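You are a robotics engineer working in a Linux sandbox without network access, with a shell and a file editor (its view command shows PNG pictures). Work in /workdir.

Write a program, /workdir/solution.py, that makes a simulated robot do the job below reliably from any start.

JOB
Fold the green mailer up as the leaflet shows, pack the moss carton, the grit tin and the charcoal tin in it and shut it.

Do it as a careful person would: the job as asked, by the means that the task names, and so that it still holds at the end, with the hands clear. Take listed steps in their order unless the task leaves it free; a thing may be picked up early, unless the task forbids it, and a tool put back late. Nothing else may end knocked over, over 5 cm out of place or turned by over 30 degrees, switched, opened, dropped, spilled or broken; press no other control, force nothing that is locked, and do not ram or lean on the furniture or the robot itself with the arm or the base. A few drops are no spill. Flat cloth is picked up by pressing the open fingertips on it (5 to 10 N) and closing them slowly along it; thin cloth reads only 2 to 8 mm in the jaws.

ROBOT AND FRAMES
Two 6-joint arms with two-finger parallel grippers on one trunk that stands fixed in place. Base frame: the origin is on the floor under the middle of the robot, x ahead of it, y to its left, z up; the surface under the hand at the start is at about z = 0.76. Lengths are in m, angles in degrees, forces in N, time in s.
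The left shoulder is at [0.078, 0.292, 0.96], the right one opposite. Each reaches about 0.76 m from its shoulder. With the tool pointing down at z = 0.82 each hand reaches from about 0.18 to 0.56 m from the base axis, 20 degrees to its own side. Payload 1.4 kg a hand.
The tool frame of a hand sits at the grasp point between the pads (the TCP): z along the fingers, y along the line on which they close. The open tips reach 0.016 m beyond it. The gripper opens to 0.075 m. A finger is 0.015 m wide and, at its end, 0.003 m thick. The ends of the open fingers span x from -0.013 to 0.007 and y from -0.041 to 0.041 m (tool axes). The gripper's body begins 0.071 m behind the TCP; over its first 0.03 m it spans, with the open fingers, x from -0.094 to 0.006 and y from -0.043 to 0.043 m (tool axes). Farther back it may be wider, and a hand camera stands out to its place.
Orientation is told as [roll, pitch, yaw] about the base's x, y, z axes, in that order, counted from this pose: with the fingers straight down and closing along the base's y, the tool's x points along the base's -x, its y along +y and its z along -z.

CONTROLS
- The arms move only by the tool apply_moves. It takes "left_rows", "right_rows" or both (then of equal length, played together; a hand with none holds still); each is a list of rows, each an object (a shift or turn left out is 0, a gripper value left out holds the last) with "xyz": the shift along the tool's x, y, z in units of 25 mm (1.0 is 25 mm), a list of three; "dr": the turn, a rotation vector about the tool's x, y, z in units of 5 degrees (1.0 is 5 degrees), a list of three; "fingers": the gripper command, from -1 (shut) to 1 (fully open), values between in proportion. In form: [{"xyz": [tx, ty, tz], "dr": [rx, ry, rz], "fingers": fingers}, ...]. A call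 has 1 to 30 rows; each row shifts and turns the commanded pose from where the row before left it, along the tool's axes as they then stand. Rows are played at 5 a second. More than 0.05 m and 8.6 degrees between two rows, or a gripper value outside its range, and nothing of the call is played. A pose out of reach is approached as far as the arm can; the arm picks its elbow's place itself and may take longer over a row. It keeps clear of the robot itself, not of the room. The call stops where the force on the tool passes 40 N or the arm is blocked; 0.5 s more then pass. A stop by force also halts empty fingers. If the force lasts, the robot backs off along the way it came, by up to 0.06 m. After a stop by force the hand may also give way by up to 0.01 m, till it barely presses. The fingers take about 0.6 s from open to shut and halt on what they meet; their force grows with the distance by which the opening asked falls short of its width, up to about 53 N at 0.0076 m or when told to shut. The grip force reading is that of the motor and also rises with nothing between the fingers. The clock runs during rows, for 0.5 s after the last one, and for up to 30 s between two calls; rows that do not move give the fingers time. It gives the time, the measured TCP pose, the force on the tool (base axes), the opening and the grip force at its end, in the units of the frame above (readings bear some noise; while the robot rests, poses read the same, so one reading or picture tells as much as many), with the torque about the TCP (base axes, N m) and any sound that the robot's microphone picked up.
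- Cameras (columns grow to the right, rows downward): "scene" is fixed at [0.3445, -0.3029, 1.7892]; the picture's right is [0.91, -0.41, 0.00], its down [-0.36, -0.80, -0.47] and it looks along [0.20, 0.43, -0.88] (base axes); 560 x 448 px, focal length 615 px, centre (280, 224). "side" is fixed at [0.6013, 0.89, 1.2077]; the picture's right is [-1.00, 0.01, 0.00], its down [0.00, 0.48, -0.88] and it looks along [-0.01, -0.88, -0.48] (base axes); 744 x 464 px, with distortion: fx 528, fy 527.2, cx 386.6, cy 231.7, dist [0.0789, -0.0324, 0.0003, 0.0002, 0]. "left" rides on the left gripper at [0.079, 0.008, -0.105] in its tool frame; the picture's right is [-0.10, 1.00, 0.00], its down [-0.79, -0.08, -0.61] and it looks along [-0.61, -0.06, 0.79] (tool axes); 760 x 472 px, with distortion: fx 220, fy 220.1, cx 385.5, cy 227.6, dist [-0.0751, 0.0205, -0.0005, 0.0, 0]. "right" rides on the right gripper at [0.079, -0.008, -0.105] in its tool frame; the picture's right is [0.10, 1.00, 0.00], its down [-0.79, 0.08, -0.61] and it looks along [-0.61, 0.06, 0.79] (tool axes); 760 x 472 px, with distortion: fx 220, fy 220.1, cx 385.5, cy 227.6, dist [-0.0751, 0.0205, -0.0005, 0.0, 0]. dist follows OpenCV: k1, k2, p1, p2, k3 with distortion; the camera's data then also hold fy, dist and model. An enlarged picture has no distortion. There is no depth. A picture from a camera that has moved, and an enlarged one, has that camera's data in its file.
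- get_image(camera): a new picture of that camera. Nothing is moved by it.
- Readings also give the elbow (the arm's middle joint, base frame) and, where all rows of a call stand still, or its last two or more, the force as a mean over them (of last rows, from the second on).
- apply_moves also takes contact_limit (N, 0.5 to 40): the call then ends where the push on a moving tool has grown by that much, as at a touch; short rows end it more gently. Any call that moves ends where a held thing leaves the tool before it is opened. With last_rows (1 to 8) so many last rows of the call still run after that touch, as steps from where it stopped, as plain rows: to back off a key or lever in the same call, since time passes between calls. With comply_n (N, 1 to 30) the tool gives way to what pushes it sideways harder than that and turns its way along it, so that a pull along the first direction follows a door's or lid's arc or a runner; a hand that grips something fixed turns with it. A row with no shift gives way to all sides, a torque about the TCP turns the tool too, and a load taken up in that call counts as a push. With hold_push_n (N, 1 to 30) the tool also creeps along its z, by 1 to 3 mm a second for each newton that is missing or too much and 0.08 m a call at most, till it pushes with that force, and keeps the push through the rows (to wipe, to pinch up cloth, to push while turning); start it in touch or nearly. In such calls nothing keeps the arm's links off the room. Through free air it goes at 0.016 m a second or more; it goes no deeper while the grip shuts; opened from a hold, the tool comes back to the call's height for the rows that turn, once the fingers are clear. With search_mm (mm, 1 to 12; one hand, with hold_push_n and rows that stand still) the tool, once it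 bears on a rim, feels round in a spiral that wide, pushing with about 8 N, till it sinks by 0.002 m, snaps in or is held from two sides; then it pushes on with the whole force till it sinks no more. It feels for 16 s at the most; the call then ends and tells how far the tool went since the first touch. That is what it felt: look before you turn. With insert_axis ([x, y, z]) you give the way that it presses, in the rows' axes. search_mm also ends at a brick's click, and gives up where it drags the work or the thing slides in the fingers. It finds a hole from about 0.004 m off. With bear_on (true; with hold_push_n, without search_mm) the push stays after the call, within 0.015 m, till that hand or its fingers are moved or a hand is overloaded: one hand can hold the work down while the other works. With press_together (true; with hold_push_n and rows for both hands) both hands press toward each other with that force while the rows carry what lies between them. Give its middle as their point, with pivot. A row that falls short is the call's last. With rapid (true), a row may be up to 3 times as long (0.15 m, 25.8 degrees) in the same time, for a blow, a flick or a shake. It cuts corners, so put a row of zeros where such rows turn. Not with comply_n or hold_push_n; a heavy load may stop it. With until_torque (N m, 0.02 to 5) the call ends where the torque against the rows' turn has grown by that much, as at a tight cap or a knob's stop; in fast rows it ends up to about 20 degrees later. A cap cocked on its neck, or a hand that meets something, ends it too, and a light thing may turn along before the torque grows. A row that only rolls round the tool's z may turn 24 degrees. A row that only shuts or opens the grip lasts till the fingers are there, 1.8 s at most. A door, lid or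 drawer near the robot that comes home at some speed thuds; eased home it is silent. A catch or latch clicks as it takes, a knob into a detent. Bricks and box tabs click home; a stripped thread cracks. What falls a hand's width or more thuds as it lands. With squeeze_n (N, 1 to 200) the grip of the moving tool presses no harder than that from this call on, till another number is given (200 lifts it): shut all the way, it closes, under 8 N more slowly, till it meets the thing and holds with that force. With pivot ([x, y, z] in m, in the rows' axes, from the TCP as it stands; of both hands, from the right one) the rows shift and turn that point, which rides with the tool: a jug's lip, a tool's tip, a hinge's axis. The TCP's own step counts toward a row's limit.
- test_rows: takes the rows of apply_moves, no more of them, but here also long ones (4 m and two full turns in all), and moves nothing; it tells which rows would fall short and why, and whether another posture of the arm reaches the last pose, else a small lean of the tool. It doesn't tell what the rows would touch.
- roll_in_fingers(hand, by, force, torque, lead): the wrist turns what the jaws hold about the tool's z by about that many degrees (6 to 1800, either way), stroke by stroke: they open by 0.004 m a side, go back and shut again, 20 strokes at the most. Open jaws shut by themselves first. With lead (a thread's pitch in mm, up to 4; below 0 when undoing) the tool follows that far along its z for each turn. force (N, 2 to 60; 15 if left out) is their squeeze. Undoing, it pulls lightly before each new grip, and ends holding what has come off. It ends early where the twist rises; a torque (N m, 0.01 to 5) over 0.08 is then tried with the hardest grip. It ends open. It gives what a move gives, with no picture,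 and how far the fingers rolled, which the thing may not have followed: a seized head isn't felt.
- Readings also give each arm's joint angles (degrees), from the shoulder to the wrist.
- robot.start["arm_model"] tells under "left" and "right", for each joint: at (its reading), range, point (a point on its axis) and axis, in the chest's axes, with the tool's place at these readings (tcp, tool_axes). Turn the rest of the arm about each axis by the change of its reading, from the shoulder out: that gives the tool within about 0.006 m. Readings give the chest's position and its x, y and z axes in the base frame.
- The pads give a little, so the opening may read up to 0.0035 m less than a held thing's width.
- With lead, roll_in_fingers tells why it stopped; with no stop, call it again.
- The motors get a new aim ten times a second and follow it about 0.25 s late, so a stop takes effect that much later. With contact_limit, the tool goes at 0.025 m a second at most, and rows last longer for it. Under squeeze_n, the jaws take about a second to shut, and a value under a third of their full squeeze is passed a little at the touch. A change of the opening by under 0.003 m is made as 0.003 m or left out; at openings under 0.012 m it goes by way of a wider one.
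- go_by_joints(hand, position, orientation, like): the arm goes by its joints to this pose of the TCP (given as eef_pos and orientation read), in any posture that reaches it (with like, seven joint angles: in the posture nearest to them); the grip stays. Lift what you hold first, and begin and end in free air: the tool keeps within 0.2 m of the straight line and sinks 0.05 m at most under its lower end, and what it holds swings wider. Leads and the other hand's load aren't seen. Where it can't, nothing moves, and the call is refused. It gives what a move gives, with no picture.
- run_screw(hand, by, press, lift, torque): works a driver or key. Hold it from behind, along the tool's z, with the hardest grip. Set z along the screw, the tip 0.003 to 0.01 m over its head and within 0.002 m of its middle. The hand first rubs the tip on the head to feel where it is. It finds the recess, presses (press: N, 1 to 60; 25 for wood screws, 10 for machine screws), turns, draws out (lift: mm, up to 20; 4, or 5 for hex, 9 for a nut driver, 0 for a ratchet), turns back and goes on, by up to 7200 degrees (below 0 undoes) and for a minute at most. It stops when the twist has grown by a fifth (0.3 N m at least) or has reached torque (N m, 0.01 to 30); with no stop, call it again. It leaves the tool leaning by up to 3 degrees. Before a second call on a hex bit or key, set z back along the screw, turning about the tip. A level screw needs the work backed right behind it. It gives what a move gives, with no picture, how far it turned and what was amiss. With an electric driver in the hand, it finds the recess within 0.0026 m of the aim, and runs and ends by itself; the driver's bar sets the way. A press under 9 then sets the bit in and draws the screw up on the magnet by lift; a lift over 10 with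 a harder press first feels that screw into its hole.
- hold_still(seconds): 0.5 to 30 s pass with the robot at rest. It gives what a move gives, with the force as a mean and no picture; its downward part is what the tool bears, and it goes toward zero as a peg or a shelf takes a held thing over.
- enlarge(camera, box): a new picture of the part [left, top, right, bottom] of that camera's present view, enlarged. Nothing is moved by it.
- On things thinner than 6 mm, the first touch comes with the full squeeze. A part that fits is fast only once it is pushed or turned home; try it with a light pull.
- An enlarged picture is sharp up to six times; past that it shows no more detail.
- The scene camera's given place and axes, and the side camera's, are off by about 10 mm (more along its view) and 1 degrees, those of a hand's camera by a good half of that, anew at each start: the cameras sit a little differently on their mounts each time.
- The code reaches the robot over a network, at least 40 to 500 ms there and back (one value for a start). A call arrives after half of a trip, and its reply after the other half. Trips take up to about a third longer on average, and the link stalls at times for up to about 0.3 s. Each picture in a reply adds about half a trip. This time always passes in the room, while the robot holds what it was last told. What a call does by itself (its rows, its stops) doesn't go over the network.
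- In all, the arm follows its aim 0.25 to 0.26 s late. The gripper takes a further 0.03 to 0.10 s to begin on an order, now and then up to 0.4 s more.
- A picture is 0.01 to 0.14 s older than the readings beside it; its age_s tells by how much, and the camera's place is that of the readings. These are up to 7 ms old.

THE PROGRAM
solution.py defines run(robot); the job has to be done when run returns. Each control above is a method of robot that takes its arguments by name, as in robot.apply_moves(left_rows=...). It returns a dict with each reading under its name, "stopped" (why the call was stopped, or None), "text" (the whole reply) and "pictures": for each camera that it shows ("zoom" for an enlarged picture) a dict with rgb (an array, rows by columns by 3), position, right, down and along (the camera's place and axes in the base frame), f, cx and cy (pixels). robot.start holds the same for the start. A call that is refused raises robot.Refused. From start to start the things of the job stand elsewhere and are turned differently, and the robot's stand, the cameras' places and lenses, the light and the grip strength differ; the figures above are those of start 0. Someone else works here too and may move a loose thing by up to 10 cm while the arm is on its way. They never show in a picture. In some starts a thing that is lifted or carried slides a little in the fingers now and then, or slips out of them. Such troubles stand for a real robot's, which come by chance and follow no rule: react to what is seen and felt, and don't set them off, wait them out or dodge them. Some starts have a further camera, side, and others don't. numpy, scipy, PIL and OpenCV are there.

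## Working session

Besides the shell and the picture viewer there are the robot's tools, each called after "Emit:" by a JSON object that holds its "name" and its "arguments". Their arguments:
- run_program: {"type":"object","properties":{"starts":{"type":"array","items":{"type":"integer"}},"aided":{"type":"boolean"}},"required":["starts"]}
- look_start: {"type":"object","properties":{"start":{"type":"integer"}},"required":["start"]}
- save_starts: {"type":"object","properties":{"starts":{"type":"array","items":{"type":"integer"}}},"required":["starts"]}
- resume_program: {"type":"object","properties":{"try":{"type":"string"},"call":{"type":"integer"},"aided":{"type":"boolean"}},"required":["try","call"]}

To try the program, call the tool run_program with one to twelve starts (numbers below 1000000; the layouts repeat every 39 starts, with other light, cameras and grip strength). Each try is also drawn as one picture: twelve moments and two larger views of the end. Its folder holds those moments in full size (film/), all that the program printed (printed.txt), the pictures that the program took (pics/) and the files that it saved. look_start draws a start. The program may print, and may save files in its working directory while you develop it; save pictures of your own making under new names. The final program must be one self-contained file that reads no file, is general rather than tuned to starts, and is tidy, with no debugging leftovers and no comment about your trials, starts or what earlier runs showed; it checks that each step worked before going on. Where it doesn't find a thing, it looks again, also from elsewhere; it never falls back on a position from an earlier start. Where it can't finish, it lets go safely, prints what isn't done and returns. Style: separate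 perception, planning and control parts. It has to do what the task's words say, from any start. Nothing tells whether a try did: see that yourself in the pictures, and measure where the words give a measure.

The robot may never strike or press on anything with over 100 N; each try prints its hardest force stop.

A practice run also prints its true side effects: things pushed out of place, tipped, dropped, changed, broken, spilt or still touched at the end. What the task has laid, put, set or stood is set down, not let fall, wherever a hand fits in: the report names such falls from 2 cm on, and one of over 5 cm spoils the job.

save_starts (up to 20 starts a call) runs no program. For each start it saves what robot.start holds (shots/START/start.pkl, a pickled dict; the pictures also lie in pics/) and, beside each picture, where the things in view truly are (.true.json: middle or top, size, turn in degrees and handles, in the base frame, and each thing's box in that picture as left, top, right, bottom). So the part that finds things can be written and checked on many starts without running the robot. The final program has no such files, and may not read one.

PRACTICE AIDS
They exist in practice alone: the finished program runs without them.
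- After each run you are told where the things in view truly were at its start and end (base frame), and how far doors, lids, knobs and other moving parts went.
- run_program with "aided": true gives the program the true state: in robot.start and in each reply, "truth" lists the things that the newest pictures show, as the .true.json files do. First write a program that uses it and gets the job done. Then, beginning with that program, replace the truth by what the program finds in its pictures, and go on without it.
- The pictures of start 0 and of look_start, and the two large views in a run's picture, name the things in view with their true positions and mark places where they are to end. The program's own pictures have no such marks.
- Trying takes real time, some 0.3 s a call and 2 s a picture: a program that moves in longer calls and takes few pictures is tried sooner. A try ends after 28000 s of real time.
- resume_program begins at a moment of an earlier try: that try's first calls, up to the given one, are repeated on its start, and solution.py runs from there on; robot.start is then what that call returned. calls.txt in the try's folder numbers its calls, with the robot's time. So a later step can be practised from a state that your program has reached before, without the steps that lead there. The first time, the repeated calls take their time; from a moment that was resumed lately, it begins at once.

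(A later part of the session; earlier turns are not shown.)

View /workdir/a.png

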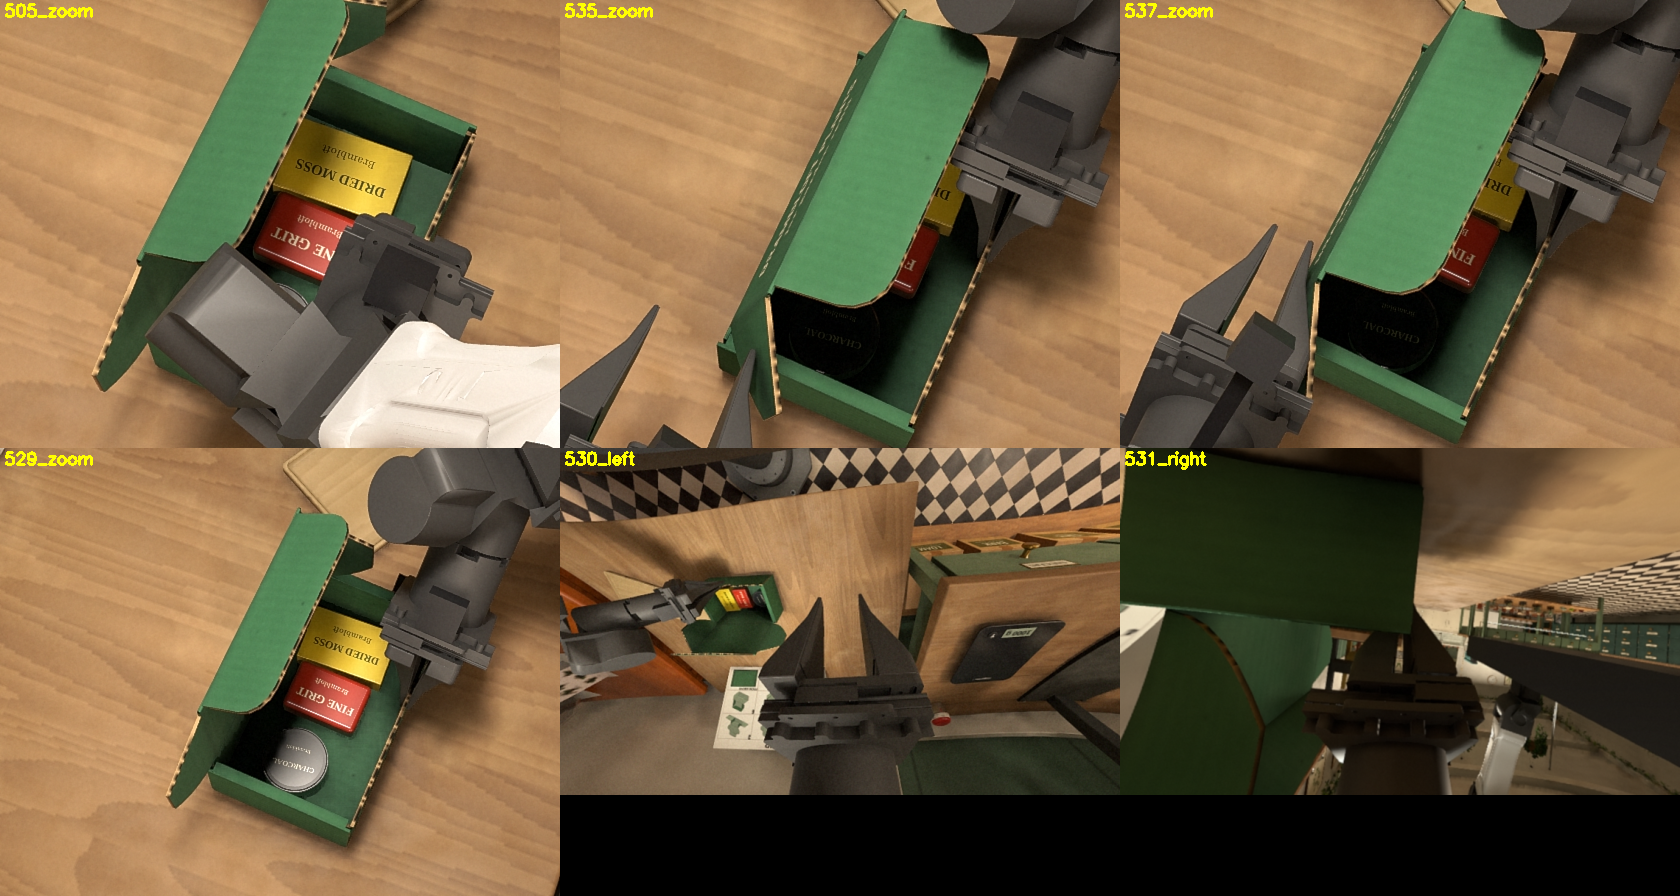

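```bash
cd /workdir; ./lg 065_start0 36 75; echo ------; ./lg 065_start15 36 84; echo -----; ./lg 065_start20 36 92
```

```text
36 60s LOOK ag0.93 [493 216] 0 e0.5/-0.0 mv1
good moss 4 q0.85 [104. -312.] 83 e[2 3] 0 z6 0
good char 4 q0.66 [183. -317.] 0 e[-1 4] -90 z6 0
good grit 4 q0.54 [21. -307.] -86 e[1 1] 3 z6 0
== raise the front wall 38 60s
STOP 43 row 14 (left hand): at 40 N (the readings are from after the stop); the commanded pose is now the me ('l', [-2.0, -1.0, -0.0], [-5.0, -10.0]) ('r', [0.0, -0.0], [
43 run l [0 0 3] e[30 0 2] P[0.0 0.0 0.0] op 0.0
FAILED 43 Bump ['raise_front', 'lay_out', 'perform', 'run', 'follow', 'follow', 'play']
RECOVER 43
48 76s LOOK ag0.91 [474 216] 0 e1.0/-0.0 mv19
anchor 50 l [-3.4 -0.3 0.6] [0.2 0.8 0.1]
anchor 51 r [-0. -0.1 -0.1] [0. 0. 0.]
== raise the front wall 54 83s
59 run l [0 0 3] e[1 1 2] P[-5 0.4 -10] op 0.0
60 run l [0 0 23] e[-2 1 -6] P[0.1 -0.0 2.5] op 0.0
63 95s LOOK ag0.93 [449 218] 0 e0.5/0.0 mv5
72 lever l [-65 50 3] e[-4 -1 1] P[0.1 0.5 -17] op 74.7
74 lever l [-36 50 -7] e[-2 1 2] P[-0.1 0.3 -20] op 60.5
75 lever l [-51 50 33] e[-2 0 -3] P[0.4 -0.5 1.7] op 75.0
------
36 61s LOOK ag0.97 [302 292] -5 e0.5/-0.0 mv1
good moss 4 q0.68 [56. -361.] 76 e[4 2] 0 z6 0
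good char 4 q0.61 [-25. -348.] 5 e[2 -1] -77 z6 0
good grit 4 q0.51 [135. -378.] 85 e[1 -1] 1 z6 0
== raise the front wall 38 61s
43 run l [0 0 3] e[7 2 0] P[4.8 -2.7 -6] op 0.0
44 run l [0 0 3] e[14 3 -1] P[3.7 -2.7 -8] op 0.0
45 run l [0 0 3] e[21 5 -2] P[3.1 -3.0 -8] op 0.0
46 run l [0 0 23] e[-3 2 -4] P[0.7 -0.6 2.4] op 0.0
49 78s LOOK ag0.90 [404 241] -4 e0.4/-0.1 mv15
58 lever l [-66 28 3] e[-4 -1 0] P[-0.1 0.3 -18] op 74.6
STOP 60 row 2 (left hand): at 40 N ('l', [-1.0, 1.0, 0.0], [-0.0, -19.0]) ('r', [-0.0, -0.0], [0.0, 0.0])
60 lever l [-36 28 -7] e[1 1 11] P[0.0 0.0 0.0] op 61.8
FAILED 60 Bump ['raise_front', 'lever', 'follow', 'follow', 'play']
RECOVER 60
65 103s LOOK ag0.95 [406 242] -4 e0.8/0.6 mv2
anchor 67 l [-0.3 0.6 3.8] [0.9 1.3 0.7]
anchor 68 r [0.1 -0.1 0] [0. 0. 0.]
== raise the front wall 71 110s
76 lever l [-66 28 3] e[-3 0 0] P[-0.0 -0.0 -18] op 74.8
78 lever l [-36 28 -7] e[-2 0 1] P[-0.2 -0.1 -19] op 63.4
79 lever l [-51 28 33] e[-2 0 -3] P[0.4 -0.5 1.7] op 75.0
82 134s LOOK ag0.95 [405 242] -4 e0.7/0.6 mv1 FR=11
-----
good char 4 q0.74 [-74. -454.] -2 e[-1 -1] -13 z6 0
good moss 4 q0.78 [-80. -373.] 1 e[1 -1] -2 z6 0
good grit 4 q0.64 [-88. -289.] 9 e[1 1] -3 z6 0
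== raise the front wall 38 60s
43 lever l [-65 28 3] e[-2 0 1] P[-0.4 0.4 -17] op 75.0
STOP 45 row 15 (left hand): at 40 N (the readings are from after the stop); the commanded pose is now the me ('l', [3.0, -2.0, -0.0], [-0.0, -19.0]) ('r', [-1.0, 0.0], [0
45 lever l [-36 28 -7] e[-5 4 4] P[0.0 0.0 0.0] op 62.2
FAILED 45 Bump ['raise_front', 'lever', 'follow', 'follow', 'play']
RECOVER 45
50 85s LOOK ag0.94 [402 95] 2 e0.3/0.0 mv0 FR=8
anchor 52 l [-2.3 1.3 12.5] [1.4 -1.4 0.6]
anchor 53 r [0.1 0.1 0] [-0. 0.1 0]
56 92s LOOK ag0.96 [402 95] 2 e0.1/0.0 mv0 FR=7
== raise the front wall 56 92s
60 99s LOOK ag0.91 [402 95] 2 e0.3/-0.0 mv0 FR=8
61 press_on r [12 -45 3] e[4 0 1] P[0.4 1.1 -22] op 0.0
66 run l [-107 50 31] e[1 -3 -2] P[1.2 1.1 6] op 55.2
67 run l [-94 50 44] e[12 -5 3] P[-0.5 0.8 4.8] op 54.9
68 run l [-79 50 51] e[18 -7 6] P[0.1 0.3 0.9] op 54.9
69 run l [-64 50 54] e[18 -6 9] P[0.2 -0.0 -0.6] op 54.9
70 run l [-49 50 54] e[16 -5 7] P[0.2 -0.1 -1.0] op 54.9
71 run l [-35 50 50] e[12 -3 4] P[0.0 0.0 -0.4] op 54.9
72 run l [-22 50 42] e[8 -2 2] P[-0.2 0.1 -0.1] op 54.9
73 run l [-22 50 42] e[8 -2 2] P[-0.4 0.1 0.4] op 54.9
75 run l [-90 50 53] e[1 0 -2] P[-0.8 0.3 2.6] op 54.9
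78 126s LOOK ag0.89 [405 97] 0 e0.1/0.1 mv7 FR=13
== raise the front wall 78 126s
80 let_go r [12 -45 3] e[2 -1 0] P[-0.3 0.3 -0.5] op 0.0
81 let_go r [12 -45 23] e[0 -2 -5] P[-0.2 0.4 -0.4] op 0.0
85 140s LOOK ag0.95 [405 97] 0 e0.3/0.1 mv0 FR=11
89 146s LOOK ag0.90 [405 97] 0 e0.4/0.1 mv0 FR=12
90 press_on r [12 -45 3] e[4 -1 1] P[0.1 1.4 -24] op 0.0
```

```bash
cd /workdir; ./lg 065_start6 88 127 | cut -c1-150; echo ...;  ./lg 065_start6 261 304 | cut -c1-150; echo ...; ./lg 065_start6 460 517 | cut -c1-150; grep -n "TXT 102\|TXT 498" runs/065_start6/log.txt; grep gauge runs/065*/log.txt
```

```text
88 run r [-92 -50 42] e[-8 1 -13] P[2.1 -1.5 3.3] op 55.3
89 run r [-77 -50 51] e[-10 0 -11] P[2.3 -1.2 3.7] op 55.3
90 run r [-63 -50 54] e[-13 0 -10] P[3.0 -0.8 2.0] op 55.3
91 run r [-48 -50 54] e[-12 -1 -7] P[3.4 0.0 0.1] op 55.3
92 run r [-34 -50 50] e[-9 -2 -5] P[2.9 0.3 -0.7] op 55.2
93 run r [-22 -50 42] e[-7 -1 -1] P[1.9 -0.1 -0.4] op 55.2
94 run r [-22 -50 42] e[-4 0 0] P[1.8 -0.1 -0.8] op 55.1
95 run r [-22 -50 42] e[0 2 1] P[1.1 -0.6 -0.6] op 55.1
96 run r [-22 -50 42] e[3 2 2] P[1.0 -0.3 -1.4] op 55.0
98 run r [-89 -50 52] e[0 -2 -3] P[0.4 0.7 -0.9] op 55.0
101 171s LOOK ag0.82 [409 234] 32 e0.6/0.6 mv0 FR=78
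== set the mailer where both hands reach it 101 171s
FAILED 102 Bump ['set_out', 'release', 'park', 'go', 'travel', 'play']
RECOVER 102
103 ease l [13 1 6] e[-2 0 -1] P[0.2 -0.4 -0.9] op 0.0
anchor 110 r [0.1 -0. 0.1] [-0. -0. 0.1]
113 188s LOOK ag0.90 [410 234] 32 e0.6/0.6 mv0 FR=77
== set the mailer where both hands reach it 113 188s
117 195s LOOK ag0.95 [409 235] 32 e0.5/0.6 mv0 FR=78
118 grip r [-64 -30 37] e[1 -1 2] P[0.6 0.6 -2.0] op 32.0
120 run r [-63 -30 37] e[6 0 2] P[-0.9 -0.1 0.5] op 2.5
121 run r [-63 -30 37] e[10 0 4] P[-0.9 0.3 -0.8] op 2.5
122 run r [-63 -30 37] e[12 1 6] P[-1.0 0.5 -1.3] op 2.5
124 let_go r [-69 -30 86] e[1 -3 -5] P[-0.6 -0.2 1.6] op 32.5
127 209s LOOK ag0.95 [405 236] 12 e0.7/0.1 mv6 FR=77
== lift the lid 127 209s
anchor 129 r [0. 0. 0.] [0. 0. 0.]
...
263 489s LOOK ag0.83 [430 227] 3 e1.3/0.0 mv2 FR=90 BA=58 lfe=89 lbe=89 rfe=88 rbe=92 ro=40
== lock the right inner wall 263 489s
FAILED 263 NoWay('no hand gets at the place') ['roll_over', 'options', 'ranked']
RECOVER 263
264 ease l [-56 47 39] e[0 0 0] P[0.4 -0.6 -3.1] op 2.4
269 496s LOOK ag0.82 [431 227] 3 e0.5/0.1 mv0 FR=87 BA=58 lfe=90 lbe=89 rfe=88 rbe=92 ro=40
anchor 272 r [0. 0. 0.] [0. 0. 0.]
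275 512s LOOK ag0.90 [431 227] 3 e0.8/-0.0 mv0 FR=87 BA=58 lfe=89 lbe=90 li=3 rfe=88? rbe=92? ro=37?
== set the mailer where both hands reach it 275 512s
279 523s LOOK ag0.89 [431 227] 3 e0.7/0.1 mv0 FR=87 BA=59 lfe=89 lbe=90 li=4? rfe=87 rbe=91 ro=36 ri=3
280 grip r [-59 -30 37] e[2 1 6] P[0.5 1.4 -3.3] op 32.0
282 run r [-59 -30 37] e[3 8 6] P[-0.7 -1.4 1.4] op 2.6
283 run r [-59 -30 37] e[6 14 13] P[-0.6 -1.3 -0.3] op 2.6
284 run r [-59 -30 37] e[9 20 21] P[-0.5 -1.3 -1.9] op 2.6
286 let_go r [-60 -30 87] e[-3 -4 -3] P[-0.6 -1.8 5] op 31.6
289 537s LOOK ag0.84 [405 159] 1 e1.1/0.8 mv11 FR=84 BA=59 lfe=91 lbe=90 li=3? rfe=87 rbe=91 ro=35 ri=3
== lock the right inner wall 289 537s
anchor 291 r [0. 0. 0.] [0. 0. 0.]
294 544s LOOK ag0.82 [405 159] 1 e1.3/0.9 mv0 FR=83 BA=59 lfe=91 lbe=90 li=4(1) rfe=88? rbe=92? ro=32? rt=7? ri=5?
298 550s LOOK ag0.87 [405 159] 1 e1.4/0.9 mv0 FR=84 BA=59 lfe=91 lbe=89 lo=-3(0) li=4(1) rfe=88 rbe=92 ro=32? rt=8? ri=4?
299 grip l [-61 45 37] e[4 0 1] P[0.2 -0.7 -2.3] op 32.4
301 run l [-56 45 37] e[3 -2 0] P[-0.3 0.4 0.4] op 2.4
302 bear_down l [-56 45 37] e[4 -1 1] P[-0.3 -0.6 -13] op 2.4
...
460 820s LOOK ag0.93 [401 109] -13 e1.7/0.9 mv9 FR=89 BA=89? lt=90(82) li=90(97)
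good moss 4 q0.89 [6. -55.] 9 e[4 -4] 3 z3 0
good char 4 q0.65 [7. 54.] 13 e[2 -1] -85 z3 0
good grit 4 q0.63 [-2. -2.] -3 e[0 -1] -1 z3 0
== bend the tuck flap 462 820s
466 828s LOOK ag0.88 [400 109] -13 e1.0/0.9 mv1 FR=90 BA=89 lt=90(82) li=90(97)
467 grip l [-57 20 37] e[4 3 1] P[0.3 -2.3 -3.3] op 32.6
469 run l [-57 20 37] e[1 3 0] P[0.7 -2.4 -3.6] op 2.3
470 bear_down l [-57 20 37] e[2 4 0] P[0.3 -2.5 -15] op 2.3
476 bend_tuck r [63 -40 209] e[-2 0 2] P[0.4 0.4 -0.6] op 32.4 | box [-1.3 0] 0 FR=90 BA=89
479 bend_tuck r [70 -40 173] e[0 0 3] P[3.3 0.9 -1.2] op 2.1 | box [-1.3 0] 0 FR=90 BA=84 LI=-15 TU=98
481 bend_tuck r [36 -40 196] e[1 0 1] P[0.9 1.2 -1.9] op 2.1 | box [-1.3 0] 0 FR=90 BA=89 LI=-2 TU=56
484 bend_tuck r [36 -40 196] e[2 2 2] P[-1.7 -1.6 1.3] op 20.1 | box [-1.3 0] 0 FR=90 BA=89 TU=52
487 858s LOOK ag0.89 [402 108] -13 e1.4/0.1 mv0 FR=90 BA=89 TU=53 lt=90(82) li=90(97)
== bend the right wing 487 858s
490 curl_wing r [21 -92 131] e[7 -5 -3] P[-1.2 5 -0.5] op 49.9 | box [-1.4 0.3] 0 FR=91 rw=54
492 curl_wing r [45 -44 130] e[1 -3 -2] P[0.2 2.4 -0.1] op 15.5 | box [-0.7 1.5] 0 FR=89 LI=-2 TU=52 rw=162
494 curl_wing r [-3 -114 132] e[0 0 -4] P[0.1 -0.2 0.7] op 72.4 | box [-0.7 1.5] 0 FR=89 rw=89
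497 875s LOOK ag0.90 [403 109] -12 e1.9/0.8 mv3 FR=89 BA=90? LI=-3? TU=53? lt=90(82) li=90(97) rw=89
== bend the left wing 497 875s
FAILED 498 Bump ['curl_wing', 'hold_rim', 'release', 'park', 'go', 'travel', 'play']
RECOVER 498
499 ease l [-56 24 38] e[-1 1 0] P[0.1 -0.4 -0.8] op 2.3
504 886s LOOK ag0.90 [403 109] -13 e1.5/0.1 mv2 FR=90 BA=90 TU=52? lt=90(82) li=90(97) rw=90?
anchor 506 r [0.2 0. -0.9] [-0. -0.1 0.1]
509 895s LOOK ag0.92 [403 109] -13 e2.0/0.1 mv1 FR=90 BA=91? TU=53 lt=90(82) li=90(97) rw=90?
== bend the left wing 509 895s
FAILED 509 NoWay('no hand gets at the place') ['curl_wing', 'hold_rim', 'wing_options', 'finger_options', 'ranked']
RECOVER 509
OVER 517 900s
43:   TXT 102 right hand out of reach, approached as far as the arm can: row 19 (row 19: joint 4 at its end (1 is at the shoulder); short by 0.007 m and 1.0 degrees)
277:   TXT 498 right hand out of reach, approached as far as the arm can: row 18 (row 18: joint 4 at its end (1 is at the shoulder); short by 0.007 m and 1.0 degrees)
runs/065_start0/log.txt:  gauge [-0.2 -1.   0.   0.   0.   0. ] table 0.368 0.634
runs/065_start1/log.txt:  gauge [ 2.6  0.7  0.   0.   0.  -0.2] table 0.172 0.438
runs/065_start11/log.txt:  gauge [-4.9 -4.8  0.   0.   0.   0. ] table 0.212 0.534
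runs/065_start12/log.txt:  gauge [-18.3  17.9   0.    0.    0.    1.9] table 0.260 0.606
runs/065_start15/log.txt:  gauge [1.5 3.5 0.  0.  0.  0.5] table 0.176 0.646
runs/065_start19/log.txt:  gauge [-5.4 -1.4  0.   0.   0.  -1.4] table 0.216 0.430
runs/065_start20/log.txt:  gauge [-0.4 -9.2  0.   0.   0.  -0.9] table 0.216 0.474
runs/065_start4/log.txt:  gauge [ 7.3 -1.4  0.   0.   0.   0.8] table 0.280 0.442
runs/065_start6/log.txt:  gauge [6.6 3.2 0.  0.  0.  1.1] table 0.180 0.594
runs/065_start7/log.txt:  gauge [-10.6  -7.1   0.    0.    0.   -1.7] table 0.264 0.470
```

```bash
cd /workdir; ./lg 065_start0 104 235 | grep -v "run \|let_go\|grip" | cut -c1-130; echo; ./lg 065_start12 123 215 | grep -v "run \|let_go\|grip" | cut -c1-130;  echo; ./lg 065_start7 85 131 | cut -c1-130
```

```text
106 169s LOOK ag0.77 [451 218] 0 e0.3/0.2 mv1 FR=77
== set the mailer where both hands reach it 106 169s
127 201s LOOK ag0.93 [447 224] 11 e0.6/0.0 mv6 FR=77
== lift the lid 127 201s
131 208s LOOK ag0.90 [447 224] 11 e0.5/0.0 mv0 FR=77
140 tilt r [-63 -30 37] e[0 3 1] P[0.3 0.8 -0.5] op 2.5
141 lift_back l [240 44 -25] e[6 13 0] P[1.1 -2.9 -2.7] op 50.2
142 tilt r [-63 -30 37] e[1 -4 6] P[0.4 0.8 -1.1] op 2.5
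146 lift_back r [-25 -65 3] e[-2 0 2] P[0.1 0.6 -16] op 0.0
149 239s LOOK ag0.89 [453 212] 8 e0.5/0.3 mv18 FR=77
154 250s LOOK ag0.89 [453 212] 8 e0.3/0.3 mv0 FR=77
== lift the lid 154 250s
FAILED 161 NoWay('no hand gets at the place') ['lift_back', 'options', 'ranked']
RECOVER 161
169 269s LOOK ag0.93 [453 211] 8 e0.8/0.3 mv0 FR=76
== set the mailer where both hands reach it 169 269s
173 281s LOOK ag0.94 [453 211] 8 e0.6/0.3 mv0 FR=77
183 295s LOOK ag0.94 [450 222] 0 e0.3/-0.1 mv7 FR=77
== lift the lid 183 295s
187 303s LOOK ag0.90 [450 222] 0 e0.3/-0.1 mv0 FR=77
FAILED 187 NoWay('no hand gets at the place') ['lift_back', 'options', 'ranked']
RECOVER 187
== set the mailer where both hands reach it 195 308s
208 333s LOOK ag0.96 [444 225] 24 e0.6/-0.4 mv2 FR=77
== lift the lid 208 333s
212 340s LOOK ag0.94 [444 224] 24 e0.8/-0.4 mv0 FR=77
221 tilt r [-62 -30 39] e[0 1 2] P[0.4 0.7 -0.2] op 2.5
222 lift_back l [240 44 -25] e[2 10 -1] P[-0.3 -1.1 0.3] op 50.2
223 tilt r [-62 -30 39] e[2 -4 3] P[0.4 0.9 -1.5] op 2.5
227 lift_back r [-25 -65 3] e[0 2 3] P[-0.1 0.3 -15] op 0.0
230 374s LOOK ag0.87 [452 218] 22 e0.8/-0.4 mv13 FR=77 BA=6 LI=4
235 384s LOOK ag0.80 [464 214] 14 e1.1/0.3 mv27 FR=77 BA=24
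== raise the back wall 235 384s

125 194s LOOK ag0.96 [415 173] 13 e0.7/0.3 mv12 FR=76
== lift the lid 125 194s
129 200s LOOK ag0.94 [415 173] 13 e0.5/0.3 mv0 FR=76
138 tilt r [-63 -30 37] e[3 -4 -2] P[-1.3 0.4 2.4] op 2.6
139 lift_back l [240 44 -25] e[2 6 -1] P[-0.4 -0.6 0.2] op 50.4
140 tilt r [-63 -30 37] e[-1 -3 8] P[1.0 0.6 -1.9] op 2.6
144 lift_back r [-10 -65 3] e[-4 0 1] P[-0.4 -0.5 -13] op 0.0
147 234s LOOK ag0.90 [416 160] 10 e0.6/-0.1 mv19 FR=77
152 244s LOOK ag0.93 [415 160] 10 e0.8/-0.1 mv0 FR=76
== lift the lid 152 244s
159 257s LOOK ag0.92 [415 160] 10 e0.6/-0.1 mv0 FR=77
163 265s LOOK ag0.95 [415 160] 10 e0.8/-0.1 mv0 FR=76
168 tilt r [-63 -30 37] e[4 -4 -2] P[-2.4 -0.1 4.3] op 2.6
169 lift_back l [241 44 -25] e[4 10 4] P[-0.3 -1.2 -0.3] op 50.4
170 tilt r [-63 -30 37] e[4 3 7] P[0.3 0.1 -1.7] op 2.6
174 lift_back r [-10 -65 3] e[-4 0 1] P[0.6 0.2 -16] op 0.0
177 291s LOOK ag0.81 [422 158] 8 e1.0/0.4 mv10 FR=77
182 301s LOOK ag0.89 [422 158] 8 e0.7/0.4 mv0 FR=77
== lift the lid 182 301s
198 tilt r [-63 -30 37] e[1 1 4] P[0.1 0.5 -0.4] op 2.6
199 lift_back l [241 44 -25] e[1 7 -6] P[0.0 -1.5 -0.9] op 50.4
200 tilt r [-63 -30 37] e[2 -2 5] P[0.2 0.5 -1.0] op 2.6
204 lift_back r [-25 -65 3] e[-2 -1 0] P[-0.2 0.1 -15] op 0.0
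207 347s LOOK ag0.80 [427 150] 6 e0.9/0.4 mv12 FR=77 BA=4 LI=4
212 357s LOOK ag0.84 [438 143] -1 e0.4/-0.2 mv28 FR=76 BA=33
== raise the back wall 212 357s

86 141s LOOK ag0.92 [414 125] 59 e0.4/0.5 mv0 FR=7
88 run r [-108 -28 31] e[13 -4 0] P[-0.4 0.2 3.2] op 55.1
89 run r [-96 -28 45] e[24 -4 13] P[-1.5 0.0 2.1] op 55.1
90 run r [-79 -28 52] e[21 -6 15] P[0.1 0.4 -0.4] op 55.1
91 run r [-64 -28 54] e[20 -5 12] P[-0.1 0.2 -0.6] op 55.1
92 run r [-49 -28 54] e[16 -4 11] P[0.4 0.2 -1.2] op 55.1
93 run r [-35 -28 50] e[12 -4 6] P[0.7 0.3 -1.4] op 55.1
94 run r [-22 -28 42] e[7 -4 2] P[-0.4 0.2 0.0] op 55.1
95 run r [-22 -28 42] e[7 -3 2] P[-0.6 0.2 0.4] op 55.1
97 run r [-90 -28 53] e[-2 1 -2] P[-0.4 -0.2 1.3] op 55.1
100 164s LOOK ag0.90 [415 125] 59 e0.6/0.5 mv0 FR=9
== raise the front wall 100 164s
102 let_go l [12 45 3] e[1 0 0] P[-0.6 -0.4 -0.8] op 0.0
103 let_go l [12 45 23] e[0 1 -4] P[0.2 0.2 0.6] op 0.0
107 176s LOOK ag0.96 [415 124] 59 e0.8/0.5 mv0 FR=8
112 press_on l [12 45 3] e[2 0 1] P[-0.7 0.7 -23] op 0.0
117 run r [-107 -50 31] e[-7 -2 -8] P[2.6 0.6 3.1] op 55.4
118 run r [-94 -50 44] e[-14 -5 -9] P[2.9 1.1 3.3] op 55.4
119 run r [-78 -50 51] e[-6 -7 0] P[3.3 1.2 0.4] op 55.4
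120 run r [-64 -50 54] e[-2 -8 7] P[4.0 1.3 -1.7] op 55.1
121 run r [-49 -50 54] e[5 -10 12] P[2.2 1.2 -1.3] op 55.1
122 run r [-35 -50 50] e[10 -10 14] P[2.5 1.2 -3.5] op 55.1
123 run r [-22 -50 42] e[13 -10 16] P[2.1 1.1 -4.2] op 55.1
124 run r [-22 -50 42] e[17 -10 16] P[2.2 1.0 -4.9] op 54.9
125 run r [-22 -50 42] e[22 -10 16] P[1.2 0.9 -4.1] op 54.9
126 run r [-22 -50 42] e[19 -7 12] P[0.3 0.6 -2.6] op 54.9
128 run r [-90 -50 52] e[-2 2 -4] P[-0.7 -0.2 1.8] op 55.1
131 214s LOOK ag0.82 [415 125] 59 e1.2/-0.4 mv1 FR=77
== set the mailer where both hands reach it 131 214s
```

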